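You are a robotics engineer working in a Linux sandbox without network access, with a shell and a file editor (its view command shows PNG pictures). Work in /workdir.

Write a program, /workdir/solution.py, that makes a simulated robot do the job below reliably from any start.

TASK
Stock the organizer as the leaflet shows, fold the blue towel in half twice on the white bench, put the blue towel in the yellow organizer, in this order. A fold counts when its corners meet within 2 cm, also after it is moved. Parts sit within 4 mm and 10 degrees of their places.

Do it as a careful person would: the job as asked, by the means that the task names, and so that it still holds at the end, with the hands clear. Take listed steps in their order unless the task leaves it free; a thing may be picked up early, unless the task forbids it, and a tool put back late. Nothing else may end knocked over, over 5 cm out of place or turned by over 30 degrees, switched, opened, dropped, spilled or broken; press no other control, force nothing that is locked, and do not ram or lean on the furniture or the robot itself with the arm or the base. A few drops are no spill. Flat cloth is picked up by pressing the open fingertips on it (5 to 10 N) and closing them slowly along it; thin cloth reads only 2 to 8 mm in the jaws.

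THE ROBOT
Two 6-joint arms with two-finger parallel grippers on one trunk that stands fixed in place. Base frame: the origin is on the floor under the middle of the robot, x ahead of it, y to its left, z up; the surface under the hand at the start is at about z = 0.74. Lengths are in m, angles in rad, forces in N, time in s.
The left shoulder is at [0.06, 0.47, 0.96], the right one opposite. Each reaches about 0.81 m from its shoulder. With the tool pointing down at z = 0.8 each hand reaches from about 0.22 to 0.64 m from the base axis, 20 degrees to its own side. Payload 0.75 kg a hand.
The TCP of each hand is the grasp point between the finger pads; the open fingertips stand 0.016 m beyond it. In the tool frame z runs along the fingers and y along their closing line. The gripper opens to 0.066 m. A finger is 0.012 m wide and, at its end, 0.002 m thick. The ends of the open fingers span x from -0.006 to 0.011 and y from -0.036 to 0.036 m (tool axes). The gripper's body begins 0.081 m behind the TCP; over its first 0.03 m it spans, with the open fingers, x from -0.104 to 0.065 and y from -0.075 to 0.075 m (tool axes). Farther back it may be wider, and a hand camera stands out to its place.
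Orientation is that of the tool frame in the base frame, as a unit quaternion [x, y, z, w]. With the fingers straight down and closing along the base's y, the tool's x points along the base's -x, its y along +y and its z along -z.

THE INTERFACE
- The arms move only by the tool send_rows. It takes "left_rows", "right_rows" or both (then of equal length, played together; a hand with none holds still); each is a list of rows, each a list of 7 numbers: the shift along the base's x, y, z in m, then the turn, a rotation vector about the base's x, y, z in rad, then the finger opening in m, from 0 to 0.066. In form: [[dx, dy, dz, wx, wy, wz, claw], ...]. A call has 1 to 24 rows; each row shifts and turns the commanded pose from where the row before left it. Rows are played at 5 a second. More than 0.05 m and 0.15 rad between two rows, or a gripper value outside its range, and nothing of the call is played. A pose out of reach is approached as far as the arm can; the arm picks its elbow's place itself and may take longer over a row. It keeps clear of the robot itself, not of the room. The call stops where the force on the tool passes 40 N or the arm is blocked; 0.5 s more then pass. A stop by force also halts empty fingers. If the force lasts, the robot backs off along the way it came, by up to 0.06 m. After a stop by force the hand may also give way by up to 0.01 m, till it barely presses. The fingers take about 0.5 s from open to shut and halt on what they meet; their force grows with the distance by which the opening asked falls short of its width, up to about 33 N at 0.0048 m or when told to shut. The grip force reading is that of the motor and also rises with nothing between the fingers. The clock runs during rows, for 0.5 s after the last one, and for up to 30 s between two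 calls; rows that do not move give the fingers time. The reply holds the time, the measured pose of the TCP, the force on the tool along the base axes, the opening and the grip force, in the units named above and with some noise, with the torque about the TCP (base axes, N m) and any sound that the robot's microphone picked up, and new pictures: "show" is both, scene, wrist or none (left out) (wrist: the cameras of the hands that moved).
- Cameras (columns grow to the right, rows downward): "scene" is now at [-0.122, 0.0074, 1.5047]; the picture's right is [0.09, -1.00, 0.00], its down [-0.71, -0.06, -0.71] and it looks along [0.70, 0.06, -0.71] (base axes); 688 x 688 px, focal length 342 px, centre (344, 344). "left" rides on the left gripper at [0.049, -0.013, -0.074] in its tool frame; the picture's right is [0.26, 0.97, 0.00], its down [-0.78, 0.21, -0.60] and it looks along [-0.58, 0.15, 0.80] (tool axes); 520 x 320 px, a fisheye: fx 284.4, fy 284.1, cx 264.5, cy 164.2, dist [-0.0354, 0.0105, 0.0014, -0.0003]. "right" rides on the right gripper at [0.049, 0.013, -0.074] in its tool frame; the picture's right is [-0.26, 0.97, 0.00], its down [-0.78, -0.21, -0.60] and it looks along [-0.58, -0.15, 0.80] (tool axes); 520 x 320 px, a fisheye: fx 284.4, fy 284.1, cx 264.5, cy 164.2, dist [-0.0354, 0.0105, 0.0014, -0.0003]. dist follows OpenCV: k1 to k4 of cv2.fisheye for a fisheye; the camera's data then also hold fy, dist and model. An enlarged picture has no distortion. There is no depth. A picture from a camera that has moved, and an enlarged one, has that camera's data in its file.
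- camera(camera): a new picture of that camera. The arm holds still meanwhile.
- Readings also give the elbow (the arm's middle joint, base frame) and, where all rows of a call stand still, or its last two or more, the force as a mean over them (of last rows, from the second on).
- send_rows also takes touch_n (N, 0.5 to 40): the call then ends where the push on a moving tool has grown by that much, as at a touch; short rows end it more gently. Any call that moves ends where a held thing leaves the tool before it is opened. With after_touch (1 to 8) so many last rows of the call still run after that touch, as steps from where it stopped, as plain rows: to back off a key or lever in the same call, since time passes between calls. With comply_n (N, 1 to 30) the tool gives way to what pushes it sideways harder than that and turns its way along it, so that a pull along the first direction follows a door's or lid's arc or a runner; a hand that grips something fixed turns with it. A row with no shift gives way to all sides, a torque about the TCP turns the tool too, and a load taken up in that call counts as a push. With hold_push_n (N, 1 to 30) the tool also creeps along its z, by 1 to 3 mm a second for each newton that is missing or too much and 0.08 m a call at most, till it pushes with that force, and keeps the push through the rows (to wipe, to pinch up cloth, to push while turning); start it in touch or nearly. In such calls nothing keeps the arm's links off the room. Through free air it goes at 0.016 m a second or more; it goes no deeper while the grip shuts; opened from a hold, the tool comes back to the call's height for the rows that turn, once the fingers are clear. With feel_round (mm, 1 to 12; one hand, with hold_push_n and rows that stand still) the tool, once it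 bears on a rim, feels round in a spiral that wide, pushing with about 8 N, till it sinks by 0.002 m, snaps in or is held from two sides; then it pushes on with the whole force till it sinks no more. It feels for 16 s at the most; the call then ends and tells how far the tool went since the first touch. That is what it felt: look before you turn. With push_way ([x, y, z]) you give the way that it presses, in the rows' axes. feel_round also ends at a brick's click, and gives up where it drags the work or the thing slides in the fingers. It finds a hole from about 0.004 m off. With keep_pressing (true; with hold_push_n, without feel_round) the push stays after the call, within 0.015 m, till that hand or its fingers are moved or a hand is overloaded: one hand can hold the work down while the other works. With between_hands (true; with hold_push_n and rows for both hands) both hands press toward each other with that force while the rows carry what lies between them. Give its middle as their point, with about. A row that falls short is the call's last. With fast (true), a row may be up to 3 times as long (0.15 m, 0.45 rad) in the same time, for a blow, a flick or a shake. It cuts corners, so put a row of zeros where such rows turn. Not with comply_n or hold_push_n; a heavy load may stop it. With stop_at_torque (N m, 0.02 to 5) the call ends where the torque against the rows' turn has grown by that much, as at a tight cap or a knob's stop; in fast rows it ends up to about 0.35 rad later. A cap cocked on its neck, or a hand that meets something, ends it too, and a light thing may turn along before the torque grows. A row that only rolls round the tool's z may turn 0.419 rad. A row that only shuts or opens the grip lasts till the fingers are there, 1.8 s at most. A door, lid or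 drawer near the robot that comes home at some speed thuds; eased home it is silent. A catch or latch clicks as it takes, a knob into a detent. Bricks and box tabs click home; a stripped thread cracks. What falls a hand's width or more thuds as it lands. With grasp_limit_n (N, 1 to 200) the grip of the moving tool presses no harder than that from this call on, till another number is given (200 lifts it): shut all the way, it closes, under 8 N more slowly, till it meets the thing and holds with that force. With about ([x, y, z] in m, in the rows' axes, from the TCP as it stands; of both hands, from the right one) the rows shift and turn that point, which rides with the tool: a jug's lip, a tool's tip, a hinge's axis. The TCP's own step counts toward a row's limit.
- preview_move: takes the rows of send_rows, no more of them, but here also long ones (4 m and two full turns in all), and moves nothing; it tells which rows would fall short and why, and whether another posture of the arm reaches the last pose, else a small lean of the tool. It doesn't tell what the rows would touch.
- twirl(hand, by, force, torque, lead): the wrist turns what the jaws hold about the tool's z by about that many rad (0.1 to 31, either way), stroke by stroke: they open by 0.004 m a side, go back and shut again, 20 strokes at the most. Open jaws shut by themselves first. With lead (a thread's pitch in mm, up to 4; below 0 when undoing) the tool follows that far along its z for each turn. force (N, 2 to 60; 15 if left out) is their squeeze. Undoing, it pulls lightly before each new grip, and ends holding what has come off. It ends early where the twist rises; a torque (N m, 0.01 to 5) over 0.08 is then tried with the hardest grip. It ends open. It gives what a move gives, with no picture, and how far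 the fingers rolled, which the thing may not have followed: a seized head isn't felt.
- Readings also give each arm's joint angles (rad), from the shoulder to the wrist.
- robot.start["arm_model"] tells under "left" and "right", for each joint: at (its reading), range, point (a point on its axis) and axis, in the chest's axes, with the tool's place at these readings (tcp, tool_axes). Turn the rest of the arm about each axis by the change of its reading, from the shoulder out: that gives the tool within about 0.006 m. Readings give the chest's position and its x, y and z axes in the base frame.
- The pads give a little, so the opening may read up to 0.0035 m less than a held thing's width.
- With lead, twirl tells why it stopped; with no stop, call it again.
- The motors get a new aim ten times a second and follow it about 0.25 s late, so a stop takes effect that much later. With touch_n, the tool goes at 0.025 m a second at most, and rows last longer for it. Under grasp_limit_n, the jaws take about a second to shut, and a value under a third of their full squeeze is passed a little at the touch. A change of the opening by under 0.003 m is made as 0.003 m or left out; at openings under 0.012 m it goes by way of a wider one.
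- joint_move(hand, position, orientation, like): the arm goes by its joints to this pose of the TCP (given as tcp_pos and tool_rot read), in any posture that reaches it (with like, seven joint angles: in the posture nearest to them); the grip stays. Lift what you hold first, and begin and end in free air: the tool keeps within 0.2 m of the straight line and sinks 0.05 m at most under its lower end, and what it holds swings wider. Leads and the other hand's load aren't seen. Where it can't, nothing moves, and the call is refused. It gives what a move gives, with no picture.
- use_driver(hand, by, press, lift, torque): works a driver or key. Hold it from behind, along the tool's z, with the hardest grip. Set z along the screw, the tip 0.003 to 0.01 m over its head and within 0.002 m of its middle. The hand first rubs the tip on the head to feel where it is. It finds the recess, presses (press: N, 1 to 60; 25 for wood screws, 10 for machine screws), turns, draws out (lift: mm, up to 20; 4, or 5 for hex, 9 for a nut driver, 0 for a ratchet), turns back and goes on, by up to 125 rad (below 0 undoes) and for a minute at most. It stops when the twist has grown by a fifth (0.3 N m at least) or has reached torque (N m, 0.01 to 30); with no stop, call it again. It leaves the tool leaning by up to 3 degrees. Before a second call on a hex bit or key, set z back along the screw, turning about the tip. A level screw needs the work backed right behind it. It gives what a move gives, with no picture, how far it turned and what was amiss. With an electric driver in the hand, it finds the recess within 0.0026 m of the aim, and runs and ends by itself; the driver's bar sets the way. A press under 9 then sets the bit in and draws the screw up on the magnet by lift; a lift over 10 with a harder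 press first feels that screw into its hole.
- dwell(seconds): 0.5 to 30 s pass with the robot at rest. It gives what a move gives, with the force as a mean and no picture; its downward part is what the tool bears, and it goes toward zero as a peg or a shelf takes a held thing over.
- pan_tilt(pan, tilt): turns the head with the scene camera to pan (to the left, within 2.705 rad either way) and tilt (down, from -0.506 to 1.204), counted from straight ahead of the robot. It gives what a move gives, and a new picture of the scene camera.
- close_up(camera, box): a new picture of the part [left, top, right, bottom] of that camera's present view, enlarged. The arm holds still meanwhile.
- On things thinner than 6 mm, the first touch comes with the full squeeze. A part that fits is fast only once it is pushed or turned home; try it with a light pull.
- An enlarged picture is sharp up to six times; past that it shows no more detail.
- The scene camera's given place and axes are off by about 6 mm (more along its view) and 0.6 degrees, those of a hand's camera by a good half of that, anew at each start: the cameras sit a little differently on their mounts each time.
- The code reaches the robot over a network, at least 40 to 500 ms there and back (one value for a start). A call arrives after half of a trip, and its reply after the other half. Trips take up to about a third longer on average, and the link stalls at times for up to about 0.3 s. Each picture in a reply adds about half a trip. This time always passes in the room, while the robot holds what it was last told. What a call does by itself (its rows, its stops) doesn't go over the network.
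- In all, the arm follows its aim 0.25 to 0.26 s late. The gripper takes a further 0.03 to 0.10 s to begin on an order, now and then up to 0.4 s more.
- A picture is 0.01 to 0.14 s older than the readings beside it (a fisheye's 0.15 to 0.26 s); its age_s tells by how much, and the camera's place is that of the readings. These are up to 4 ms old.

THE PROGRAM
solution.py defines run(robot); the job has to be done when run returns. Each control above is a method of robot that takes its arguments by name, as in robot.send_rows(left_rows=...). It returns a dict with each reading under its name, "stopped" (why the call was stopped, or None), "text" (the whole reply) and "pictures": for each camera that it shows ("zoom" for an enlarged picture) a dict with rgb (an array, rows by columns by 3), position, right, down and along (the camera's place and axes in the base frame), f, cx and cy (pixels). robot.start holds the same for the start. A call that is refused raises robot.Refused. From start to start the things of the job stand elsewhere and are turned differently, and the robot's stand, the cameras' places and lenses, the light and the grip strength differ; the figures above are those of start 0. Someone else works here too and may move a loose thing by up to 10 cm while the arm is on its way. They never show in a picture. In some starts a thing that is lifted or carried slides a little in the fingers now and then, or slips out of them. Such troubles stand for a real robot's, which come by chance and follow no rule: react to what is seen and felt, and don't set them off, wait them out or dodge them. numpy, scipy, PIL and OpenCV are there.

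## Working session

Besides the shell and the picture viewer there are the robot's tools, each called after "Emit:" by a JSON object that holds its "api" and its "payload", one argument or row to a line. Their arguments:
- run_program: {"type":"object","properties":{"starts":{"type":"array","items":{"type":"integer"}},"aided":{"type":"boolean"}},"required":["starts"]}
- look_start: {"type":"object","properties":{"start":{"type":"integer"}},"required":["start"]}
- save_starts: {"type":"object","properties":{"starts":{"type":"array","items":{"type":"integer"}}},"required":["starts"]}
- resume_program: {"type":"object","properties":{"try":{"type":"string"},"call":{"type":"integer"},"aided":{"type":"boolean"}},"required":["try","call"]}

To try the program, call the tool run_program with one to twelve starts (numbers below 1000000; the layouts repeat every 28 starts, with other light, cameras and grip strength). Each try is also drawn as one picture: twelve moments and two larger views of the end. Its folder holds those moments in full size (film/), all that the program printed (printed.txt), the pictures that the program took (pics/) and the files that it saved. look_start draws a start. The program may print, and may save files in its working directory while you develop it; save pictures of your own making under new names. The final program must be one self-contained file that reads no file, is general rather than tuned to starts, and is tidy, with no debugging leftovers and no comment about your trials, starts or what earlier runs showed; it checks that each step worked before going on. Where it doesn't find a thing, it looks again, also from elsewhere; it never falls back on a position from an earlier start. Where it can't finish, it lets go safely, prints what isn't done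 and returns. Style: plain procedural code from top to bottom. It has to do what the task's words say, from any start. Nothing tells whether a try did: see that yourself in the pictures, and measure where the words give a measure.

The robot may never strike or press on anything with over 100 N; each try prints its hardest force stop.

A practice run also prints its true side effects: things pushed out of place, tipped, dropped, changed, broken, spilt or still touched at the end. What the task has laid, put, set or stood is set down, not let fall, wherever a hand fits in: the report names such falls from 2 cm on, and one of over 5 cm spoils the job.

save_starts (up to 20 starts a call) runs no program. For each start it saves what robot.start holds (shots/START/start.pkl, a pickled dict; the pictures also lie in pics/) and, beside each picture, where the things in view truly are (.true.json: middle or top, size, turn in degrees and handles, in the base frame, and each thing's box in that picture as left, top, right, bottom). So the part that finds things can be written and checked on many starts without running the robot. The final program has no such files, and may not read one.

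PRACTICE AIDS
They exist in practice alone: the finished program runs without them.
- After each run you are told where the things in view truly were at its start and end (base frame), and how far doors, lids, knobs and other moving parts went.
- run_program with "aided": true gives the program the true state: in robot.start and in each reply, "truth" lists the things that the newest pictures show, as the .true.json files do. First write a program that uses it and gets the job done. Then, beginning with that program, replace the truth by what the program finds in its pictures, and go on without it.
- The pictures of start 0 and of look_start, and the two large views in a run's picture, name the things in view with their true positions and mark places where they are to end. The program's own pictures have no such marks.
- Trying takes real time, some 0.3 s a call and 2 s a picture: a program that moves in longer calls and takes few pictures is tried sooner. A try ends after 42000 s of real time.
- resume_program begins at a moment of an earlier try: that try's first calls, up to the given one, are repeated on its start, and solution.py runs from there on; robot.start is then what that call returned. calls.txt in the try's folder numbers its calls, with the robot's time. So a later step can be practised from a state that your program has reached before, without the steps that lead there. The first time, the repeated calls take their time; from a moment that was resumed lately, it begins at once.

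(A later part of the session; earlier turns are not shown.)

```bash
cd /workdir; sed -n 280,508p dev/p5_towel.py
```

```text
def rub(robot, goals, push, step=0.007):
    """Moves each hand's fingers slowly to an opening while their tips press and drift by a shift."""
    start = {hand: ARM[hand]['grip'] for hand in goals}
    shares = np.linspace(0, 1, int(max(abs(opening - start[hand]) for hand, (opening, _) in goals.items()) / step) + 2)
    for _ in range(3):
        shares = np.r_[shares[0], shares[0], shares, 1]
        reply = send(robot, {hand: [(share * at(drift, 0), DOWN) for share in shares] for hand, (_, drift) in goals.items()},
                     {hand: start[hand] + (opening - start[hand]) * shares[1:] for hand, (opening, _) in goals.items()},
                     hold_push_n=push, push_way=[0, 0, -1])
        if not reply['stopped']:
            break
        done = min((ARM[hand]['width'] - start[hand]) / (opening - start[hand]) for hand, (opening, _) in goals.items())
        shares = np.unique(np.r_[shares[shares > done], 1])
    for hand, (opening, _) in goals.items():
        ARM[hand]['slack'][1], ARM[hand]['grip'] = 1, opening
    log('    rubbed', *[(mm(tips(hand)), ARM[hand]['width']) for hand in goals])


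def raise_tips(robot, hands, height):
    follow_on(robot, {hand: line(hand, tcp(hand), (tcp(hand)[0] + (BENCH + height - tips(hand)[2]) * UP, tcp(hand)[1]), 0.012)
                      for hand in hands})


def leave_cloth(robot, hands):
    """Raises the hands, which open wide once they are off the cloth."""
    level = max(tips(hand)[2] for hand in hands) - BENCH
    if min(ARM[hand]['grip'] for hand in hands) < 0.045:
        raise_tips(robot, hands, level + 0.012)
        send(robot, {hand: [ARM[hand]['read']] * 2 for hand in hands}, {hand: [0.05] for hand in hands})
    raise_tips(robot, hands, level + 0.05)
    for hand in hands:
        del ARM[hand]['tip']


def let_go(robot, hands, opening=0.03):
    send(robot, {hand: [ARM[hand]['read']] * 3 for hand in hands}, {hand: [0.012, opening] for hand in hands})
    leave_cloth(robot, hands)


def close_on_cloth(robot, grips, push=7, step=0.007):
    """Presses the open fingertips down and closes them slowly. Tells whether all of them hold cloth, and else lets go."""
    press_down(robot, grips)
    rub(robot, {hand: (0, grip['drift']) for hand, grip in grips.items()}, push, step)
    raise_tips(robot, grips, 0.014)
    log('    closed', *[(hand, ARM[hand]['width'], nearest_true(tips(hand))) for hand in grips])
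    if all(map(holds_cloth, grips)):
        return True
    let_go(robot, list(grips))
    return False


def gather(robot, grips, push):
    """Pinches up a ridge midway between each hand's fingertips. Shut in one go, they take a lower layer too."""
    press_down(robot, grips, 0.001)
    bear_down(robot, grips, push)
    for _ in range(3):
        t0 = TRUTH['time']  #dev
        reply = send(robot, {hand: [ARM[hand]['read']] * 2 for hand in grips}, {hand: [0] for hand in grips})
        log('    shut %.1f' % (TRUTH['time'] - t0), *[(mm(tips(hand) - grip['pose'][0] - grip['pose'][1] @ ARM[hand]['tip']), ARM[hand]['width'], int(ARM[hand]['force'][2])) for hand, grip in grips.items()])
        if not reply['stopped']:
            break
    for hand in grips:
        ARM[hand]['slack'][1], ARM[hand]['grip'] = 1, 0
    raise_tips(robot, grips, 0.008)


def gather_twofold(robot, grips):
    """Pinches up both layers, first at the open side, where the lower one may stay behind. Tells whether it has them."""
    for _ in range(2):
        gather(robot, {'left': grips['left']}, 15)
        peek(robot, 'seed', ['left', 'right'], at_=tips('left') - [0, 0.06, 0], half=0.2); log('   ', gathers(), ARM['left']['width'])
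        if ARM['left']['width'] > 0.0029:
            gather(robot, {'right': grips['right']}, 19)
            return holds_cloth('right')
        send(robot, {'left': [ARM['left']['read']] * 8}, {'left': [0, 0, 0, 0.01, 0.023, 0.037, 0.05]}, hold_push_n=8, push_way=[0, 0, -1])
        ARM['left']['slack'][1] = 1
        raise_tips(robot, ['left'], 0.03)
        peek(robot, 'undone', at_=tips('left') - [0, 0.06, 0], half=0.2); log('  undone', gathers())
    return False


def grip_yaw(hand, corner, turn, across=False):
    """The yaw for taking a corner that is then turned by so much, closing along its middle line or across it. Or None."""
    point, options = at(corner['point'] + (0.024 if across else 0.008) * corner['inward'], CLOTH), []
    outward = bearing(point - SHOULDER[hand])
    for skew in (0, 0.25, -0.25) + (0.5, -0.5) * across:
        for half in (0, np.pi):
            yaw = outward + wrap(bearing(corner['inward']) + np.pi / 2 * (not across) + skew + half - outward)
            pose = level_tips(hand, point, yaw, most=0.8 if across else 0.5)
            twist = max(abs(yaw - outward), abs(yaw + turn - outward))
            if pose is not None and twist < 2.6:
                options.append((effort(hand, pose) + abs(skew) + 0.1 * twist, yaw))
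    return min(options, default=(0, None))[1]


def can_take(hand, corner, turn):
    free = room_at(corner['point']) > 0.01 and organizer_gap(corner['point']) > 0.035
    return ((free or beyond_tray(corner['point'] + 0.03 * corner['inward']) < -0.025)
            and any(grip_yaw(hand, corner, turn, across) is not None for across in (False, True)))


def nip(robot, hand, corner, turn):
    """Takes a corner by its tip, with one finger on the cloth and the other pressed on the bench just outside it."""
    corner, yaw = dict(corner), grip_yaw(hand, corner, turn)
    if yaw is None:
        return False
    side = np.sign(heading(yaw + np.pi / 2) @ corner['inward'])
    for bite in (0.026, 0.03):
        middle = bite * corner['inward'] - (bite + 0.01) / 2 * side * heading(yaw + np.pi / 2)
        pose = level_tips(hand, at(corner['point'] + middle, CLOTH), yaw, most=0.56)
        grip = {'pose': pose, 'yaw': yaw, 'opening': bite + 0.01, 'drift': (0, 0)}
        seen = None if pose is None else corner_in(hover(robot, {hand: grip})[hand], corner)
        if seen is None:
            log('   nip: not seen', hand, pose is None)
            break
        log('   nip', hand, 'seen', mm(seen - corner['point']), 'effort %.2f' % effort(hand, pose), nearest_true(at(seen, CLOTH)))
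        grip['pose'] = rolled((pose[0] + at(seen - corner['point'], 0), pose[1]), yaw, 0.05 * side)
        grip['inner'] = side
        if close_on_cloth(robot, {hand: grip}, step=0.013):
            return True
        corner['point'] = seen
    return False


def pinch(robot, hand, corner, turn, inset=0.026, opening=OPEN):
    """Takes a corner with a finger on either side of it."""
    yaw = grip_yaw(hand, corner, turn, across=True)
    pose = None if yaw is None else level_tips(hand, at(corner['point'] + inset * corner['inward'], CLOTH), yaw)
    if pose is None:
        return False
    log('   pinch', hand, 'effort %.2f' % effort(hand, pose), nearest_true(at(corner['point'], CLOTH)))
    grip = {'pose': pose, 'yaw': yaw, 'opening': opening, 'drift': (0, 0)}
    seen = corner_in(hover(robot, {hand: grip})[hand], corner)
    if seen is not None:
        grip['pose'] = pose[0] + at(seen - corner['point'], 0), pose[1]
    return close_on_cloth(robot, {hand: grip}, step=0.01)


def take_corner(robot, hand, corner, turn):
    if nip(robot, hand, corner, turn) or pinch(robot, hand, corner, turn) or pinch(robot, hand, corner, turn, 0.036):
        return True
    TOWEL['missed'].append(corner['point'])
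    return False


def take_top_corner(robot, hand, corner, turn):
    """Takes only the uppermost layer at a corner, if it can."""
    return pinch(robot, hand, corner, turn, 0.03, 0.04) or take_corner(robot, hand, corner, turn)


def cloth_path(hand, points):
    """The poses that bring the holding fingertips to these points (x, y, z, yaw, lean, pitch), as far as they reach."""
    path = [tcp(hand)]
    for point in np.array(points):
        pose = reaching(hand, point[:3], *point[3:], tip=ARM[hand]['tip'])
        if pose is None: log('    OUT OF REACH', hand, point)  #dev
        path.append(pose or path[-1])
    return path[1:]


def lead_cloth(robot, ways, step=0.03):
    """Leads the held cloth through each hand's points (x, y, z, yaw and maybe lean and pitch). Tells whether all of them still hold it."""
    starts = {hand: [*tips(hand), ARM[hand]['yaw'], ARM[hand]['lean'], ARM[hand]['pitch']] for hand in ways}
    ways = {hand: np.array([starts[hand]] + [[*point, *starts[hand][len(point):]] for point in way]) for hand, way in ways.items()}
    lengths = np.max([norm(np.diff(way, axis=0) * [1, 1, 1, 0.2, 0.2, 0.2]) for way in ways.values()], axis=0)
    along = np.r_[0, np.cumsum(lengths + 1e-6)]
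    shares, paths = np.linspace(0, along[-1], int(along[-1] / step) + 2)[1:], {}
    for hand, way in ways.items():
        paths[hand] = cloth_path(hand, np.column_stack([np.interp(shares, along, column) for column in way.T]))
        ARM[hand]['yaw'], ARM[hand]['lean'], ARM[hand]['pitch'] = way[-1, 3:]
    follow_on(robot, paths)
    return all(map(holds_cloth, ways))


def smooth_out(robot, hands):
    """Sets the held corners down where they are and lets go, stroking those that are held by their tips outward."""
    for _ in range(2):
        if max(abs(tips(hand)[2] - CLOTH - 0.004) for hand in hands) > 0.003:
            lead_cloth(robot, {hand: [[*tips(hand)[:2], CLOTH + 0.004, ARM[hand]['yaw']]] for hand in hands}, 0.012)
    send(robot, {hand: [ARM[hand]['read']] * 2 for hand in hands}, {hand: [0.012 if ARM[hand]['inner'] else 0.05] for hand in hands})
    ends = {hand: tips(hand)[:2] - 0.019 * ARM[hand]['inner'] * heading(ARM[hand]['yaw'] + np.pi / 2) for hand in hands if ARM[hand]['inner']}
    if ends:
        lead_cloth(robot, {hand: [[*end, CLOTH + z, ARM[hand]['yaw']] for z in (0.003, -0.003)] for hand, end in ends.items()}, 0.007)
    leave_cloth(robot, hands)


def shove(robot, point, end, turn, level=CLOTH):
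    """Presses the open fingertips on the towel and slides and turns it with them. Tells whether a hand reaches."""
    shares = np.linspace(0, 1, int(max(norm(end - point) / 0.02, abs(turn) / 0.1)) + 2)

    def path(hand, yaw, shares):
        return [level_tips(hand, at(point + share * (end - point), level), yaw + share * turn) for share in shares]

    options = []
    for hand in ARM:
        for yaw in bearing((point + end) / 2 - SHOULDER[hand][:2]) - turn / 2 + np.linspace(-1.2, 1.2, 9):
            poses = path(hand, yaw, np.linspace(0, 1, 7))
            if all(pose is not None for pose in poses):
                options.append((max(effort(hand, pose) for pose in poses), hand, yaw))
    if not options:
        return False
    _, hand, yaw = min(options)
    poses = [pose for pose in path(hand, yaw, shares) if pose is not None]
    grips = {hand: {'pose': (poses[0][0] + 0.002 * UP, poses[0][1]), 'yaw': yaw, 'opening': OPEN}}
    hover(robot, grips)
    press_down(robot, grips)
    lower = min(tips(hand)[2] - level - 0.002, 0.01) * UP
    follow(robot, {hand: [(position + lower, axes) for position, axes in poses[:1] + poses]}, hold_push_n=14, push_way=[0, 0, -1])
    log('   shoved', hand, mm(tcp(hand)[0] - poses[-1][0]), mm(turn_between(poses[-1][1], tcp(hand)[1])), ARM[hand]['force'])
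    leave_cloth(robot, [hand])
    TOWEL['middle'] = end
    return True


def hands_gap(left, right):
    points = gripper_points(0.03)[::3]
    return cKDTree(left[0] + points @ left[1].T).query(right[0] + points @ right[1].T)[0].min()


def wheel(robot, middle, axis, half, place, turn):
    """Presses a hand on each end of the towel, so far from its middle along the heading axis,
    and slides and turns it with both, keeping it taut. Tells whether they reach."""
    def path(hand, yaw, count):
        return [reaching(hand, at(middle + share * (place - middle) + SIDE[hand] * (half + min(0.03 * share, 0.007)) * heading(axis + share * turn),
                                  CLOTH), yaw + share * turn, most=0.9) for share in np.linspace(0, 1, count)]

    options = {hand: [(yaw, path(hand, yaw, 6)) for yaw in axis + np.arange(-4, 4) * np.pi / 4] for hand in ARM}
    options = {hand: [(yaw, poses) for yaw, poses in found if None not in poses and abs(yaw_of(hand, poses[-1]) - yaw_of(hand, poses[0]) - turn) < 1]
               for hand, found in options.items()}
```

```bash
cd /workdir; cat dev/p1_core.py
```

```text
import cv2
import numpy as np
from scipy.optimize import least_squares
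from scipy.spatial import cKDTree
from scipy.spatial.transform import Rotation

# ---------------------------------------------------------------- the robot and the bench

BENCH = 0.74
SHOULDER = {'left': np.array([0.06, 0.47, 0.96]), 'right': np.array([0.06, -0.47, 0.96])}
SIDE = {'left': 1, 'right': -1}
UPPER_ARM, BEND, FOREARM, HAND = np.hypot(0.0595, 0.3), np.arctan2(0.0595, 0.3), 0.3, 0.1998
REACH = 0.59                 # the farthest that the wrist is sent from the shoulder
TIP = 0.016                  # the fingertips beyond the TCP
OPEN = 0.066
DOWN = np.diag([-1.0, 1.0, -1.0])
UP = np.array([0.0, 0.0, 1.0])

# What is known of each arm (readings, friction state, calibration) and of the scene camera.
ARM = {hand: {'slack': np.zeros(6), 'grip': OPEN, 'error': np.zeros(14)} for hand in SHOULDER}
SCENE = {'error': np.zeros(6)}


class GiveUp(Exception):
    """A step can't be finished."""


# ---------------------------------------------------------------- geometry

def rot(vector):
    return Rotation.from_rotvec(vector).as_matrix()


def rot_y(angle):
    return rot(np.multiply.outer(angle, [0, 1, 0]).reshape(-1, 3)).reshape(np.shape(angle) + (3, 3))


def rot_z(angle):
    return rot(np.multiply.outer(angle, [0, 0, 1]).reshape(-1, 3)).reshape(np.shape(angle) + (3, 3))


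def norm(vectors):
    return np.linalg.norm(vectors, axis=-1)


def unit(vectors):
    return vectors / np.maximum(norm(vectors), 1e-12)[..., None]


def wrap(angle):
    return (angle + np.pi) % (2 * np.pi) - np.pi


def bearing(vector):
    return np.arctan2(vector[1], vector[0])


def heading(angle):
    return np.array([np.cos(angle), np.sin(angle)])


def at(point, z):
    return np.array([point[0], point[1], z])


def tool(yaw, tilt=0.0):
    """Fingers down, closing across the heading yaw, their tips tilted toward that heading."""
    return rot_z(yaw) @ rot_y(-tilt) @ DOWN


def turn_between(a, b):
    return Rotation.from_matrix(b @ a.T).as_rotvec()


def yaw_of(hand, pose):
    """The hand's yaw, counted so that it lies within the wrist's range round the arm's own bearing."""
    outward = bearing(pose[0] - HAND * pose[1][:, 2] - SHOULDER[hand])
    return outward + wrap(bearing(pose[1][:, 1]) - np.pi / 2 - outward)


def line(hand, start, end, step=0.035, turn=0.13):
    """Poses between two poses, without the first, with the wrist going straight."""
    wrist, swing = start[0] - HAND * start[1][:, 2], yaw_of(hand, end) - yaw_of(hand, start)
    shift, lean = end[0] - HAND * end[1][:, 2] - wrist, turn_between(start[1], rot_z(-swing) @ end[1])
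    count = max(1, int(np.ceil(max(norm(end[0] - start[0]) / step, np.hypot(swing, norm(lean)) / turn))))
    shares = np.arange(1, count + 1) / count
    turned = rot_z(swing * shares) @ rot(np.outer(shares, lean)) @ start[1]
    return list(zip(wrist + np.outer(shares, shift) + HAND * turned[..., 2], turned))


# ---------------------------------------------------------------- the arm's model

def forward(hand, q):
    upper = rot_z(q[0]) @ rot_y(q[1])
    fore = upper @ rot_y(q[2])
    axes = fore @ rot_z(q[3]) @ rot_y(q[4]) @ rot_z(q[5])
    return SHOULDER[hand] + upper @ [0.0595, 0, 0.3] + FOREARM * fore[:, 2] + HAND * axes[:, 2], axes


def inverse(hand, position, axes):
    """The joint angles for a pose, or for many."""
    wrist = position - HAND * axes[..., 2] - SHOULDER[hand]
    fold = np.arccos(np.clip((norm(wrist) ** 2 - UPPER_ARM ** 2 - FOREARM ** 2) / (2 * UPPER_ARM * FOREARM), -1, 1))
    waist = np.arctan2(wrist[..., 1], wrist[..., 0])
    pitch = (np.arctan2(norm(wrist[..., :2]), wrist[..., 2]) + fold
             - np.arctan2(FOREARM * np.sin(fold), UPPER_ARM + FOREARM * np.cos(fold)))
    rest = np.swapaxes(rot_z(waist) @ rot_y(pitch), -1, -2) @ axes
    return np.stack([waist, pitch - fold - BEND, fold + BEND, np.arctan2(rest[..., 1, 2], rest[..., 0, 2]),
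                     np.arccos(np.clip(rest[..., 2, 2], -1, 1)), np.arctan2(rest[..., 2, 1], -rest[..., 2, 0])], -1)


def reaches(hand, position, axes, reach=REACH):
    span = norm(position - HAND * axes[..., 2] - SHOULDER[hand])
    q = np.abs(inverse(hand, position, axes))
    return (0.16 < span) & (span < reach) & (q[..., 3] < 1.6) & (0.25 < q[..., 4]) & (q[..., 4] < 2.08) & (q[..., 5] < 2.9)


def joint_error(q, error):
    """How far the joints truly are from their readings: an offset each, and a sag under the arm's weight."""
    upper, fore, hand = np.sin([q[1] + BEND, q[1] + q[2], q[1] + q[2] + q[4]])
    sag = error[12:14] * [(upper + 0.7 * fore + 0.15 * hand) / 1.5 - 0.8, fore + 0.2 * hand - 1]
    return error[:6] + [0, sag[0], sag[1], 0, 0, 0]


def true_pose(hand, read, error):
    q = inverse(hand, *read)
    return forward(hand, q + joint_error(q, error))


def read_joints(hand, pose):
    """The joint readings at which the tool truly has this pose."""
    q, error = inverse(hand, *pose), ARM[hand]['error']
    return q - joint_error(q - joint_error(q, error), error)


def lead(q, slack):
    """How far the command has to run ahead of the joints, slack being the way (-1 to 1) they last went."""
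    out = UPPER_ARM * np.sin(q[1] + BEND) + FOREARM * np.sin(q[1] + q[2]) + HAND * np.sin(q[1] + q[2] + q[4])
    band = np.array([0.002, np.interp(out, [0.3, 0.4, 0.55], [0.013, 0.016, 0.02]), 0.007, 0.002, 0.002, 0.001])
    return slack * band + [0, np.interp(out, [0.35, 0.55], [0, -0.016]), 0, 0, 0, 0]


def tcp(hand):
    return true_pose(hand, ARM[hand]['read'], ARM[hand]['error'])


# ---------------------------------------------------------------- cameras

def given_camera(picture):
    camera = dict(picture, pos=np.array(picture['position']))
    camera['axes'] = np.column_stack([picture['right'], picture['down'], picture['along']])
    return camera


def scene_camera(picture, error):
    camera = given_camera(picture)
    camera.update(pos=camera['pos'] + error[:3], axes=rot(error[3:]) @ camera['axes'])
    return camera


def hand_camera(picture, hand, read, error):
    camera = given_camera(picture)
    position, axes = true_pose(hand, read, error)
    camera.update(pos=position + axes @ ((camera['pos'] - read[0]) @ read[1] + error[6:9]),
                  axes=axes @ rot(error[9:12]) @ read[1].T @ camera['axes'])
    return camera


def lens(camera, angle):
    return 1 + sum(k * angle ** (2 * i + 2) for i, k in enumerate(camera['dist']))


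def project(camera, points):
    local = (points - camera['pos']) @ camera['axes']
    if 'dist' in camera:
        radius = np.maximum(norm(local[..., :2]), 1e-9)
        angle = np.arctan2(radius, local[..., 2])
        scale = angle * lens(camera, angle) / radius
    else:
        scale = 1 / np.maximum(local[..., 2], 1e-6)
    return local[..., :2] * scale[..., None] * [camera['f'], camera.get('fy', camera['f'])] + [camera['cx'], camera['cy']]


def rays(camera, pixels):
    flat = (np.asarray(pixels) - [camera['cx'], camera['cy']]) / [camera['f'], camera.get('fy', camera['f'])]
    depth = np.ones(flat.shape[:-1])
    if 'dist' in camera:
        angle = bent = np.maximum(norm(flat), 1e-9)
        for _ in range(6):
            angle = bent / lens(camera, angle)
        depth = bent / np.tan(angle)
    return unit(np.concatenate([flat, depth[..., None]], -1)) @ camera['axes'].T


def on_level(origin, directions, z=BENCH):
    return origin + directions * ((z - origin[2]) / np.minimum(directions[..., 2], -0.05))[..., None]


def sample(camera, points, image=None, outside=0):
    """The picture's values where these points (a grid) appear in it."""
    pixels = project(camera, points).astype(np.float32)
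    return cv2.remap(camera['rgb'] if image is None else image, pixels[..., 0], pixels[..., 1], cv2.INTER_LINEAR,
                     borderValue=outside)


def level_grid(middle, half, pitch, z=BENCH):
    steps = np.arange(-half, half, pitch)
    return np.stack(np.broadcast_arrays(middle[0] + steps[:, None], middle[1] + steps[None], z), -1)


def box_around(camera, points):
    pixels = project(camera, np.asarray(points))
    size = camera['rgb'].shape[1::-1]
    low, high = np.clip(pixels.min(0), 0, np.subtract(size, 12)), np.clip(pixels.max(0), 12, size)
    return [int(low[0]), int(low[1]), int(max(high[0], low[0] + 12)), int(max(high[1], low[1] + 12))]


def scene_zoom(robot, middle, half):
    """An enlarged picture of the scene camera round a point."""
    camera = scene_camera(SCENE['picture'], SCENE['error'])
    corners = [middle + half * (a * camera['axes'][:, 0] + b * camera['axes'][:, 1]) for a in (-1, 1) for b in (-1, 1)]
    picture = note(robot.close_up(camera='scene', box=box_around(camera, corners)))['pictures']['zoom']
    return scene_camera(picture, SCENE['error'])


def hand_view(robot, hand):
    """A picture of the hand's camera, once the arm has come to rest."""
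    picture = hold_still(robot, hand, [ARM[hand]['grip']], show='wrist')['pictures'][hand]
    return hand_camera(picture, hand, ARM[hand]['read'], ARM[hand]['error'])


def mounted(camera, pose):
    """A hand's camera in the tool's axes."""
    return dict(camera, pos=(camera['pos'] - pose[0]) @ pose[1], axes=pose[1].T @ camera['axes'])


def covered(camera, clouds, margin=0):
    """The pixels that the hulls of these clouds of points cover."""
    mask = np.zeros(camera['rgb'].shape[:2], np.uint8)
    for cloud in clouds:
        cv2.fillConvexPoly(mask, cv2.convexHull(np.clip(project(camera, cloud), -2000, 3000).round().astype(np.int32)), 1)
    return cv2.dilate(mask, np.ones((2 * margin + 1,) * 2))


# ---------------------------------------------------------------- moving

def note(reply):
    for hand, arm in ARM.items():
        if hand + '_tcp_pos' in reply:
            arm['read'] = np.array(reply[hand + '_tcp_pos']), Rotation.from_quat(reply[hand + '_tool_rot']).as_matrix()
            arm['width'] = reply[hand + '_grip_width']
            arm['force'] = np.array(reply[hand + '_wrist_force'])
    return reply


def send(robot, commands, grips, **options):
    """Plays each hand's list of command poses, the first of which is where its command stands."""
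    rows = {hand: [] for hand in commands}
    for k in range(1, len(next(iter(commands.values())))):
        steps = {hand: np.r_[poses[k][0] - poses[k - 1][0], turn_between(poses[k - 1][1], poses[k][1])]
                 for hand, poses in commands.items()}
        parts = int(max(max(norm(s[:3]) / 0.049, norm(s[3:]) / 0.147) for s in steps.values()) / (3 if 'fast' in options else 1)) + 1
        if 'fast' in options and parts > 1: log('      SPLIT row', parts, [mm(s) for s in steps.values()])  #dev
        for hand, step in steps.items():
            rows[hand] += [[*map(float, step / parts), float(grips[hand][k - 1])]] * parts
    count = len(next(iter(rows.values())))
    for first in range(0, count, 24):
        asked = {hand + '_rows': rows[hand][first:first + 24] for hand in rows}
        asked.update({name: value for name, value in options.items() if name != 'show' or first + 24 >= count})
        reply = note(robot.send_rows(**asked))
        for hand in rows:
            ARM[hand]['grip'] = asked[hand + '_rows'][-1][6]
        if reply['stopped']:
            break
    return reply


def follow(robot, paths, grip=None, **options):
    """Moves each hand through its true poses, with the command leading the joints by their friction."""
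    count = max(map(len, paths.values()))
    commands, grips = {}, {}
    for hand, path in paths.items():
        arm = ARM[hand]
        q = inverse(hand, *arm['read'])
        commands[hand] = [forward(hand, q + lead(q, arm['slack']))]
        for pose in path + path[-1:] * (count - len(path)):
            before, q = q, read_joints(hand, pose)
            arm['slack'] = np.clip(arm['slack'] + (q - before) / 0.0015, -1, 1)
            commands[hand].append(forward(hand, q + lead(q, arm['slack'])))
        grips[hand] = np.broadcast_to(arm['grip'] if grip is None else grip, count)
    return send(robot, commands, grips, **options)


def move(robot, hand, position, axes, step=0.035, **options):
    return follow(robot, {hand: line(hand, tcp(hand), (np.array(position, float), axes), step)}, **options)


def move_through(robot, hand, poses, step=0.035, **options):
    path = [tcp(hand)]
    for pose in poses:
        path += line(hand, path[-1], pose, step)
    return follow(robot, {hand: path[1:]}, **options)


def settle(robot, hand, position, axes, within=0.0015, tries=3):
    """Corrects what is left of a move."""
    for _ in range(tries):
        if norm(tcp(hand)[0] - position) < within:
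            break
        move(robot, hand, position, axes)


def hold_still(robot, hand, grips, **options):
    """Rows that move only the fingers."""
    still = [ARM[hand]['read']] * (len(grips) + 1)
    return send(robot, {hand: still}, {hand: grips}, **options)


def parked(hand):
    """A pose in which the arm hides nothing of the bench from the scene camera."""
    return np.array([0.22, 0.72 * SIDE[hand], 1.02]), tool(0.7 * SIDE[hand])


# ---------------------------------------------------------------- calibration on the bench's scratches

def scratches(camera, middle, half):
    """The scratches near a point: for each its ray in the camera's axes, then numbers for its shade and direction."""
    grid = level_grid(middle, half, 0.001)
    colour = cv2.GaussianBlur(sample(camera, grid).astype(np.float32), (0, 0), 0.8) + 1
    grey = colour.mean(2)
    bare = (np.ptp(colour, axis=2) < 0.33 * colour.max(2)) & (colour[..., 2] < 1.12 * colour[..., 0]) & (grey > 20)
    if bare.sum() < 1000:
        return np.zeros((0, 6))
    bare &= grey > 0.42 * np.percentile(grey[bare], 85)
    bare &= camera['pos'][2] - BENCH > 0.5 * norm(grid - camera['pos'])
    bare = cv2.erode(bare.astype(np.uint8), np.ones((7, 7)))
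    contrast = np.log((grey + 0.5) / (cv2.medianBlur(np.clip(grey, 0, 255).astype(np.uint8), 17) + 1.0))
    found = []
    for shade, least in ((-1, 0.055), (1, 0.045)):
        count, labels, stats, _ = cv2.connectedComponentsWithStats((shade * contrast > least).astype(np.uint8))
        for label in np.flatnonzero((stats[:, 4] >= 10) & (stats[:, 4] < 250)):
            left, top, width, height = stats[label, :4]
            cells = tuple(np.add(np.nonzero(labels[top:top + height, left:left + width] == label), [[top], [left]]))
            weights = shade * contrast[cells]
            if not bare[cells].all() or weights.max() < 1.5 * least:
                continue
            spread, ways = np.linalg.eigh(np.cov(grid[cells][:, :2].T, aweights=weights))
            if spread[0] < 0.0016 ** 2:
                ray = unit((weights @ grid[cells] / weights.sum() - camera['pos']) @ camera['axes'])
                length = min(np.sqrt(12 * spread[1]), 0.015)
                found.append([*ray, 0.05 * shade, *(0.8 * length * heading(2 * bearing(ways[:, 1])))])
    return np.array(found).reshape(-1, 6)


def laid_out(camera, marks):
    """The scratches' places on the bench, followed by their shades and directions."""
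    return np.column_stack([on_level(camera['pos'], marks[:, :3] @ camera['axes'].T)[:, :2], marks[:, 3:]])


def finger_mask(pictures):
    """What stays dark in all of a hand's pictures."""
    grey = np.percentile([picture['rgb'].max(2) for picture in pictures], 70, axis=0).astype(np.float32)
    dark, light = np.percentile(grey, [12, 70])
    return cv2.GaussianBlur(grey, (0, 0), 0.6) < (dark + light) / 2


FINGER_CORNERS = np.array([[0.0072, -0.0334, TIP], [0.0072, 0.0334, TIP]])


def fingertip_pixels(camera, read, mask):
    """Where the outermost corners of the open fingers are in a hand's picture."""
    pixels, tips = np.column_stack([columns, rows]), []
    for corner in FINGER_CORNERS:
        tip, back = project(camera, read[0] + np.array([corner, corner - [0.003, 0, 0.02]]) @ read[1].T)
        near = pixels[norm(pixels - tip) < 28]
        if len(near) < 20:
            return None
        height = near @ unit(tip - back)
        tips.append(near[height > height.max() - 0.7].mean(0))
    return np.array(tips)


def rough_error(hand, views, tree):
    """The joint offsets for the turn of the hand that lays most of its scratches on the scene camera's."""
    steps = np.radians(np.arange(-7.5, 7.6, 1.5))
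    turns = Rotation.from_rotvec(np.stack(np.meshgrid(steps, steps, steps), -1).reshape(-1, 3)).as_matrix()
    score = np.zeros(len(turns))
    for picture, read, marks in views:
        camera, waist = given_camera(picture), rot_z(inverse(hand, *read)[0])
        turned = waist @ turns @ waist.T
        origins = (read[0] + turned @ (camera['pos'] - read[0]))[:, None]
        ways = np.einsum('tij,nj->tni', turned @ camera['axes'], marks[:, :3])
        places = (origins + ways * (BENCH - origins[..., 2:]) / ways[..., 2:])[..., :2]
        looks = np.broadcast_to(marks[:, 3:], (len(turns), len(marks), 3))
        score += np.exp(-0.5 * (tree.query(np.concatenate([places, looks], -1))[0] / 0.008) ** 2).sum(1)
    read = views[0][1]
    waist = rot_z(inverse(hand, *read)[0])
    best = waist @ turns[np.argmax(score)] @ waist.T
    return np.r_[inverse(hand, read[0], best @ read[1]) - inverse(hand, *read), np.zeros(8)]


def fit_errors(scene_marks, views, tips):
    """Fits the errors of the scene camera and of both arms. Returns them, and each hand's count of matches."""
    def errors(x):
        return {'scene': x[:6], 'left': x[6:20], 'right': x[20:]}

    def mapped(x):
        return laid_out(scene_camera(SCENE['picture'], x[:6]), scene_marks)

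    def seen(x):
        return np.vstack([laid_out(hand_camera(picture, hand, read, errors(x)[hand]), marks)
                          for hand in ARM for picture, read, marks in views[hand]])

    def misfit(x):
        parts = [((seen(x) - mapped(x)[nearest])[matched, :2] / 0.0012).ravel(), x / usual]
        for hand in ARM:
            if tips[hand] is not None:
                picture, read, _ = views[hand][0]
                position, axes = true_pose(hand, read, errors(x)[hand])
                corners = project(hand_camera(picture, hand, read, errors(x)[hand]), position + FINGER_CORNERS @ axes.T)
                parts.append((corners - tips[hand]).ravel() / 0.8)
        return np.concatenate(parts)

    usual = np.r_[[0.006] * 3, [0.008] * 3, np.tile([0.05] * 6 + [0.003] * 3 + [0.005] * 3 + [0.01] * 2, 2)]
    tree = cKDTree(mapped(np.zeros(6)))
    x = np.concatenate([np.zeros(6)] + [rough_error(hand, views[hand], tree) for hand in ARM])
    for gate in (0.02, 0.014, 0.01, 0.007, 0.006, 0.005):
        gaps, nearest = cKDTree(mapped(x)).query(seen(x))
        matched = gaps < gate
        x = least_squares(misfit, x, loss='soft_l1', x_scale=usual, max_nfev=6).x
    close = norm((seen(x) - mapped(x)[nearest])[:, :2]) < 0.0015
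    split = sum(len(marks) for _, _, marks in views['left'])
    return errors(x), {'left': close[:split].sum(), 'right': close[split:].sum()}


# Poses (x, y, z, yaw, tilt) from which the left and the right hand look at the bench.
SURVEY = [((0.36, 0.47, 0.93, 0.0, 0.0), (0.36, -0.36, 0.95, 0.0, 0.0)),
          ((0.52, 0.55, 0.92, 0.2, 0.0), (0.44, -0.16, 0.95, 0.8, 0.0)),
          ((0.66, 0.60, 0.92, 0.3, 0.5), (0.42, 0.03, 0.94, 0.9, 0.4)),
          ((0.76, 0.52, 0.90, 0.0, 0.7), (0.38, 0.12, 0.92, 1.5, 0.55)),
          ((0.58, 0.58, 0.93, 1.0, 0.0), (0.36, -0.02, 0.96, -0.4, 0.0)),
          ((0.41, 0.60, 0.92, 1.2, 0.0), (0.32, -0.18, 0.94, 2.2, 0.0)),
          ((0.52, 0.38, 0.96, -0.2, -0.35), (0.50, -0.22, 0.95, 1.6, 0.0)),
          ((0.59, 0.42, 0.92, -0.8, 0.0), (0.62, -0.26, 0.95, 0.4, 0.35)),
          ((0.67, 0.36, 0.94, -0.15, 0.45), (0.66, -0.42, 0.95, 0.0, 0.5)),
          ((0.52, 0.25, 0.93, 0.8, 0.0), (0.57, -0.38, 0.95, -0.8, 0.0)),
          ((0.42, 0.12, 0.94, -0.8, 0.0), (0.50, -0.38, 0.97, 0.2, -0.35)),
          ((0.42, -0.03, 0.94, -0.9, 0.4), (0.45, -0.45, 0.95, -1.4, 0.0)),
          ((0.36, 0.30, 0.93, -1.6, 0.0), (0.38, -0.30, 0.95, 1.2, 0.0))]


def calibrate(robot):
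    """Finds how far the arms and the cameras are from where they are read."""
    follow(robot, {hand: line(hand, tcp(hand), parked(hand), 0.045) for hand in ARM})
    SCENE['picture'] = note(robot.pan_tilt(pan=0.08, tilt=0.85))['pictures']['scene']
    SCENE['bench'] = [scene_zoom(robot, np.array([0.55, y, BENCH]), 0.31) for y in (0.5, 0.05, -0.38)]
    scene_marks = np.vstack([scratches(camera, (0.58, y), 0.38) for camera, y in zip(SCENE['bench'], (0.5, 0.05, -0.38))])
    views = {hand: [] for hand in ARM}
    for shift in ([0, 0, 0], [-0.03, 0.04, 0.02], [-0.05, 0, 0]):
        for poses in SURVEY:
            goals = {hand: (np.add(pose[:3], shift), tool(*pose[3:])) for hand, pose in zip(ARM, poses)}
            follow(robot, {hand: line(hand, tcp(hand), goals[hand], 0.045) for hand in ARM})
            pictures = send(robot, {hand: [ARM[hand]['read']] * 2 for hand in ARM}, {hand: [OPEN] for hand in ARM},
                            show='wrist')['pictures']
            for hand in ARM:
                camera = given_camera(pictures[hand])
                marks = scratches(camera, camera['pos'] + 0.15 * camera['axes'][:, 2], 0.36)
                views[hand].append((pictures[hand], ARM[hand]['read'], marks))
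        tips = {}
        for hand in ARM:
            ARM[hand]['fingers'] = finger_mask([view[0] for view in views[hand]])
            tips[hand] = fingertip_pixels(given_camera(views[hand][0][0]), views[hand][0][1], ARM[hand]['fingers'])
        errors, matches = fit_errors(scene_marks, views, tips)
        if min(matches.values()) >= 30:
            break
    else:
        raise GiveUp('the hands could not be located over the bench')
    SCENE['error'] = errors['scene']
    SCENE['bench'] = [scene_camera(camera, SCENE['error']) for camera in SCENE['bench']]
    for hand in ARM:
        ARM[hand]['error'] = errors[hand]
        ARM[hand]['camera'] = mounted(hand_view(robot, hand), tcp(hand))
    return {hand: [hand_camera(picture, hand, read, errors[hand]) for picture, read, _ in views[hand]] for hand in ARM}
```

```bash
cd /workdir; cat dev/p4_slide.py dev/x_dev.py dev/x_towel.py dev/e60.py dev/b.sh
```

```text
# ---------------------------------------------------------------- making room on the bench

ASIDE = {'left': (np.array([0.3, 0.6, 0.93]), tool(0.3)), 'right': (np.array([0.27, -0.47, 0.97]), tool(0.3))}
EASY_REACH = 0.56            # a more stretched arm reads its own friction as a high force
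SPIN = 0.028                 # pushed this far (m) beside its centre of mass, the organizer turns by 1 rad per m


def cross(a, b):
    return a[..., 0] * b[..., 1] - a[..., 1] * b[..., 0]


def low_tip(axes):
    """The lowest point of the fingertips, in the tool's axes."""
    return np.stack(np.broadcast_arrays(0.002 + 0.006 * np.clip(-axes[..., 2, 0] / 0.1, -1, 1), 0, TIP), -1)


def strain(hand, positions, axes):
    return np.maximum(norm(positions - HAND * axes[..., 2] - SHOULDER[hand]) - EASY_REACH, 0)


def stand_aside(robot):
    """Takes the empty hands out of the scene camera's view of the bench's middle."""
    for _ in range(2):
        paths = {}
        for hand in ARM:
            position, axes = tcp(hand)
            if norm(position - ASIDE[hand][0]) > 0.04 and 'tip' not in ARM[hand]:
                clear = position + max(0.92 - position[2], 0) * (UP - 0.5 * axes[:, 2] * [1, 1, 0]), axes
                paths[hand] = line(hand, (position, axes), clear, 0.048) + line(hand, clear, ASIDE[hand], 0.048)
        if paths:
            follow(robot, paths)


def organizer_weight():
    """The organizer's centre of mass, in its own axes."""
    seated = in_state('seated')
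    masses = np.array([0.5] + [140 * nipple['radius'] * nipple['length'] for nipple in seated])
    return masses @ ([(-0.035, 0)] + [nipple['place'] for nipple in seated]) / masses.sum()


def possible_pushes():
    """Pushes with the open fingertips on each side of the organizer. Yields their poses and the organizer's along them."""
    weight, gone = organizer_weight(), np.arange(0, 0.42, 0.003)
    for side in np.arange(4) * np.pi / 2:
        normal, across = heading(side), heading(side + np.pi / 2)
        half = HALF_ORGANIZER @ np.abs(across) - 0.042
        for place in np.r_[np.linspace(-half, half, 9), weight @ across + np.array([-0.012, 0, 0.012])]:
            yaws = ORGANIZER['pose'][2] + gone * (weight @ across - place) / SPIN
            centres = on_organizer(weight, 0)[:2] + 0.003 * (np.cumsum(heading(yaws + side), 1).T - heading(yaws[0] + side))
            poses = np.column_stack([centres - rot_z(yaws)[:, :2, :2] @ weight, yaws])
            touches = on_organizer(place * across - HALF_ORGANIZER * normal, BENCH + 0.006, poses)
            steps = np.unique(np.searchsorted(np.cumsum(norm(np.diff(touches, axis=0))), np.arange(0, 0.4, 0.014))[:-1])
            for lean in (0.5, 0.8):
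                axes = tool(yaws[steps] + side, lean)
                yield touches[steps] - np.einsum('nij,nj->ni', axes, low_tip(axes)), axes, poses[steps]


def best_push(cost):
    """The hand and the path of the push that lowers a cost of the organizer's pose the most, or None."""
    corners, heights = organizer_corners(), widened(height_map(), 0.004)
    room = min(leaflet_gap(corners).min() - 0.005, 0.015), min(bench_margin(corners).min() - 0.003, -0.03)
    best = (cost(ORGANIZER['pose'][None])[0] - 0.012, None)
    for positions, axes, poses in possible_pushes():
        corners, start = organizer_corners(poses), positions[0] - 0.022 * unit(axes[0, :, 2] * [1, 1, 0])
        doubt = 0.025 * np.abs(poses[:, 2] - poses[0, 2])
        free = (leaflet_gap(corners).min(1) > room[0] + doubt) & (bench_margin(corners).min(1) > room[1] + doubt)
        crowded = max(sunk(heights, gripper_points(OPEN), start, axes[0]), 0)
        for hand in ARM:
            fine = np.cumprod(free & reaches(hand, positions, axes) & reaches(hand, start, axes[0])) > 0
            costs = cost(poses) + doubt + 0.3 * (strain(hand, positions, axes) + crowded) + 10 * ~fine
            if costs.min() < best[0] and leaflet_gap(start - 0.15 * axes[0, :, 2]) > 0.06:
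                best = (costs.min(), (hand, [(start, axes[0])] + list(zip(positions, axes))[:np.argmin(costs) + 1], poses[np.argmin(costs)]))
    return best[1]


def find_organizer_again(robot, near):
    stand_aside(robot)
    for half in (0.3, 0.45):
        pose = find_organizer(scene_look(robot, near, half))
        if pose is not None:
            return place_organizer(pose)
    raise GiveUp('the organizer is not to be seen')


def slide_organizer(robot, cost, enough, tries):
    """Pushes the organizer till the cost of its pose is low enough. Returns the poses that it was pushed from."""
    left_behind = []
    for _ in range(tries):
        push = best_push(cost) if cost(ORGANIZER['pose'][None])[0] > enough else None
        if push is None:
            break
        hand, path, expected = push
        if travel(robot, hand, path[0], height_map(), grip=OPEN):
            left_behind.append(ORGANIZER['pose'])
            follow(robot, {hand: path[1:]})
            log('  pushed', hand, mm(tcp(hand)[0] - path[0][0]), mm(tcp(hand)[0] - path[-1][0]), ARM[hand]['force'])
            position, axes = tcp(hand)
            move(robot, hand, position - 0.025 * axes[:, 2], axes)
        before = ORGANIZER['pose']  #dev
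        find_organizer_again(robot, (ORGANIZER['pose'][:2] + expected[:2]) / 2)
        log('  slid', mm(ORGANIZER['pose'] - before), 'of', mm(expected - before), 'now', ORGANIZER['pose'], 'left', mm(organizer_corners()[:, 1].max()))
    return left_behind


def make_room(robot):
    """Slides the organizer to the right, so that both hands reach the free part of the bench. Returns the way back."""
    def cost(poses):
        in_the_way = np.maximum(organizer_corners(poses)[..., 1].max(1) + 0.09, 0)
        too_far = np.maximum(poses[:, 0] + TRAY[0] * np.cos(poses[:, 2]) - 0.57, 0)
        return in_the_way * (1 + np.abs(wrap(4 * poses[:, 2])) / 3) + 0.5 * too_far

    return slide_organizer(robot, cost, 0.05, 5)[::-1]


def slide_back(robot, way_back):
    """Slides the organizer back through these poses. Tells whether it ends near the last."""
    for goal in way_back:
        def cost(poses):
            return norm(poses[:, :2] - goal[:2]) + 0.12 * np.abs(wrap(poses[:, 2] - goal[2]))

        slide_organizer(robot, cost, 0.03, 4 if goal is way_back[-1] else 1)
    return not way_back or cost(ORGANIZER['pose'][None])[0] < 0.05

import pickle, os, time, json
LOG=[]; TRUTH={}
_note=note
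def note(reply):
    if reply.get('truth'):
        for t in reply['truth']:
            if 'nipple' not in t['name'] and 'centre' in t: TRUTH[t['name']]=t
        TRUTH['all']=reply['truth']
    if 'time' in reply: TRUTH['time']=reply['time']
    return _note(reply)
def log(*a):
    with open('log.txt','a') as f: print('%.0f'%TRUTH.get('time',0),*a,file=f)
np.set_printoptions(precision=4,suppress=True,linewidth=200)
def start_no(): return int(os.getcwd().split('start')[-1].split('_')[0])
def cached_calibrate(robot):
    note(robot.start); fn='/workdir/cache/cal%d.pkl'%start_no()
    if os.path.exists(fn):
        follow(robot, {hand: line(hand, tcp(hand), parked(hand), 0.045) for hand in ARM})
        pic = note(robot.pan_tilt(pan=0.08, tilt=0.85))['pictures']['scene']
        A,S,V=pickle.load(open(fn,'rb')); SCENE.update(S); SCENE['picture']=pic
        for h in ARM: ARM[h]['error']=A[h]['error']; ARM[h]['fingers']=A[h]['fingers']
        return V
    t0=time.time(); V=calibrate(robot); log('cal',time.time()-t0,[len(V[h]) for h in V],SCENE['error'],[ARM[h]['error'] for h in ARM])
    pickle.dump((ARM,SCENE,V),open(fn,'wb')); pickle.dump(TRUTH,open(fn.replace('cal','truth'),'wb'))
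    follow(robot, {hand: line(hand, tcp(hand), (tcp(hand)[0]+[0,0,0.1],tool(0)), 0.045) for hand in ARM})
    follow(robot, {hand: line(hand, tcp(hand), parked(hand), 0.045) for hand in ARM})
    return V
def corners(): return np.array(TRUTH['blue towel']['own_corners'])

_send=send
def send(robot,commands,grips,**o):
    t0=TRUTH.get('time',0); r=_send(robot,commands,grips,**o); n=len(next(iter(commands.values())))
    if n<5 and r['time']-t0>5.5 and not o.get('hold_push_n') and not o.get('touch_n'): log('  SLOW %.1f'%(r['time']-t0),r['text'][:260].replace('\n',' | '))
    if r['stopped']: log('  STOP',r['stopped'][11:82],r['left_wrist_force'],r['right_wrist_force'])
    return r
SHOT=[0]
def truth_box():
    o=TRUTH['yellow organizer']; a=np.radians(o['yaw']+90)
    return {'middle':np.array(o['centre'][:2]),'yaw':a}
KEPT=[0]
def keep(tag,hand,view,nipple,held=None):
    cam={k:v for k,v in view.items() if k not in('colour','classes')}
    pickle.dump(dict(tag=tag,hand=hand,cam=cam,mount=ARM[hand]['camera']|{'rgb':None},pose=tcp(hand),width=ARM[hand]['width'],k=NIPPLES.index(nipple) if False else [n is nipple for n in NIPPLES].index(True),held=held,nipples=[dict(n) for n in NIPPLES],org=ORGANIZER['pose'],white=dict(WHITE),truth=TRUTH.get('all')),open('k%03d_%s.pkl'%(KEPT[0],tag),'wb')); KEPT[0]+=1
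def log_truth():
    out=[]
    for n in NIPPLES:
        T=[t for t in TRUTH.get('all',[]) if t['name'].startswith(n['kind']) and abs(t['size'][2]-n['length'])<0.003]
        out.append(n['state'][:2]+(':%d/%d'%(1e3*norm(np.array(T[0]['centre'])-n['middle']),T[0]['tilt']) if T and n['middle'] is not None else ''))
    log('TRUTH',*out)
def begin(robot):
    V = cached_calibrate(robot)
    for h in ARM: ARM[h]['camera'] = mounted(hand_view(robot, h), tcp(h))
    WHITE.update(scene=white_of(SCENE['bench']), left=white_of(V['left']), right=white_of(V['right']))
    find_bench([read_view(c, 'scene') for c in SCENE['bench']])
    H = cv2.dilate(ARM['right']['fingers'].astype(np.uint8), np.ones((5, 5)))
    return [read_view(c, 'right', H) for c in V['right']]
def keep_views(views,tag='s'):
    pickle.dump(dict(views=[{k:v for k,v in w.items() if k not in('colour','classes')}|{'seen':w['colour'][...,3]>0.5} for w in views],nipples=[dict(n) for n in NIPPLES],org=ORGANIZER['pose'],white=dict(WHITE),top=dict(TOP),truth=TRUTH.get('all')),open(tag+'%03d.pkl'%KEPT[0],'wb'))
def experiment(robot): pass
LIMIT=[1e9]
_follow=follow
def follow(robot,paths,grip=None,**o):
    if TRUTH.get('time',0)>LIMIT[0]: LIMIT[0]=1e9; raise GiveUp('time limit')
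    return _follow(robot,paths,grip,**o)

def mm(v, d=0): return ((np.asarray(v) * 1e3).round(d) if d else (np.asarray(v) * 1e3).round().astype(int)).ravel().tolist()
OFFS = []
def tc(): return corners() + (at(np.median(OFFS, 0), 0) if OFFS else 0)
def learn_offset(outline):
    C = outline_corners(outline)
    for p in corners():
        c = min(C, key=lambda c: norm(c['point'] - p[:2]))
        if p[2] < 0.7425 and abs(c['angle'] - 1.57) < 0.3 and norm(c['point'] - p[:2]) < 0.018: OFFS.append(c['point'] - 0.001 * c['inward'] - p[:2])
def nearest_true(p):
    if 'blue towel' not in TRUTH: return ''
    k = np.argmin(norm(tc() - p)); return 'c%d%s' % (k, str(mm(tc()[k] - p)).replace(' ', ''))
def true_gaps():
    if 'blue towel' not in TRUTH: return ''
    T = tc(); return ' '.join('%d-%d%s' % (j, i, str(mm(T[j] - T[i])).replace(' ', '')) for i in range(4) for j in range(4) if (T[i][2], i) < (T[j][2], j) and norm(T[i] - T[j]) < 0.07)
def snap(tag,arrows=(),mid=(0.52,0.2),half=0.33):
    cam=TOWEL['camera']; g=level_grid(mid,half,0.001,0.743); im=sample(cam,g)[::-1,::-1,::-1].copy()
    px=lambda q:(int((mid[1]+half-q[1])*1e3),int((mid[0]+half-q[0])*1e3)); T=TRUTH.get('blue towel')
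    for k,p in enumerate(tc() if T else []):
        u=px(on_level(cam['pos'],unit(p-cam['pos']),0.743))
        cv2.circle(im,u,3,(0,0,255),1); cv2.putText(im,'%d:%d'%(k,round((p[2]-0.74)*1e3)),(u[0]+5,u[1]),0,0.7,(0,0,255),2)
    for a,b in arrows: cv2.arrowedLine(im,px(a),px(b),(0,160,0),2,tipLength=0.08)
    cv2.putText(im,'s%d.%d %s'%(start_no(),SHOT[0],tag),(5,36),0,1.2,(0,100,0),3)
    cv2.imwrite('top%02d.png'%SHOT[0],im); dump(cam,tag,'top%02d.pkl'%SHOT[0]); SHOT[0]+=1
    log('TOP',SHOT[0]-1,tag,T and T['lies_open'],T and mm(tc()))
def dump(cam,tag,fn=None,**more):
    if fn is None: fn='w%03d_%s.pkl'%(KEPT[0],tag); KEPT[0]+=1
    T=TRUTH.get('blue towel')
    pickle.dump(dict(more,arm={h:{k:v for k,v in ARM[h].items() if k in ('tip','yaw','lean','pitch','inner','grip','slack')} for h in ARM},cam=cam,tag=tag,truth=T,tc=T and tc(),top={k:v for k,v in TOP.items() if k not in ("towel","heights")},org=dict(ORGANIZER),leaf=dict(LEAFLET),pose={h:tcp(h) for h in ARM},tips={h:tips(h) for h in ARM if 'tip' in ARM[h]}),open(fn,'wb'))
def wide(robot, tag, z=0.9):
    cam = scene_zoom(robot, at(fold_corner() + [0.07, 0.16], z), 0.25); dump(cam, tag); log('  ', tag, mm(tc()) if 'blue towel' in TRUTH else '', [ARM[h]['width'] for h in ARM], true_gaps())

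_seat = seat; DROPPED = []; DROPS = {1: {4: 'here'}, 10: {9: 'here'}, 20: {2: (0.03, -0.05, 0.55)}, 25: {8: 'here'}}; SPAN = 640
def seat(robot, hand, nipple, held, axes):
    k = [n is nipple for n in NIPPLES].index(True); where = DROPS.get(start_no(), {}).get(k)
    if where and k not in DROPPED:
        DROPPED.append(k); p, A = tcp(hand); foot = point_of(hand, foot_of(nipple, held))
        if where != 'here': foot = on_organizer(where[:2], 0); foot[2] = ground(foot); A = axes
        A2 = A @ rot_y(0.55 if where == 'here' else where[2])
        travel(robot, hand, (foot + 0.016 * UP - A2 @ foot_of(nipple, held), A2), height_map(), nipple_outline(nipple, *held)); log('DROP')
        hold_still(robot, hand, [OPEN] * 4); return let_go_of(robot, hand, nipple, 'lost')
    return _seat(robot, hand, nipple, held, axes)
def run(robot):
    views = begin(robot); LIMIT[0] = TRUTH['time'] + SPAN
    try: stock_organizer(robot, views)
    except GiveUp as e: log('GIVEUP', e)
    log_truth(); keep('final', 'right', scene_look(robot, (0.5, -0.1), 0.35), NIPPLES[0])
    pickle.dump((ARM, SCENE, NIPPLES, ORGANIZER, LEAFLET, TOP, WHITE), open('state.pkl', 'wb'))
#!/bin/bash
# b.sh expfile... : build solution.py from the parts + dev helpers + experiment
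cd /workdir; cat dev/p[0-8]_*.py dev/x_*.py > solution.py; for f in "$@"; do cat dev/$f >> solution.py; done
```

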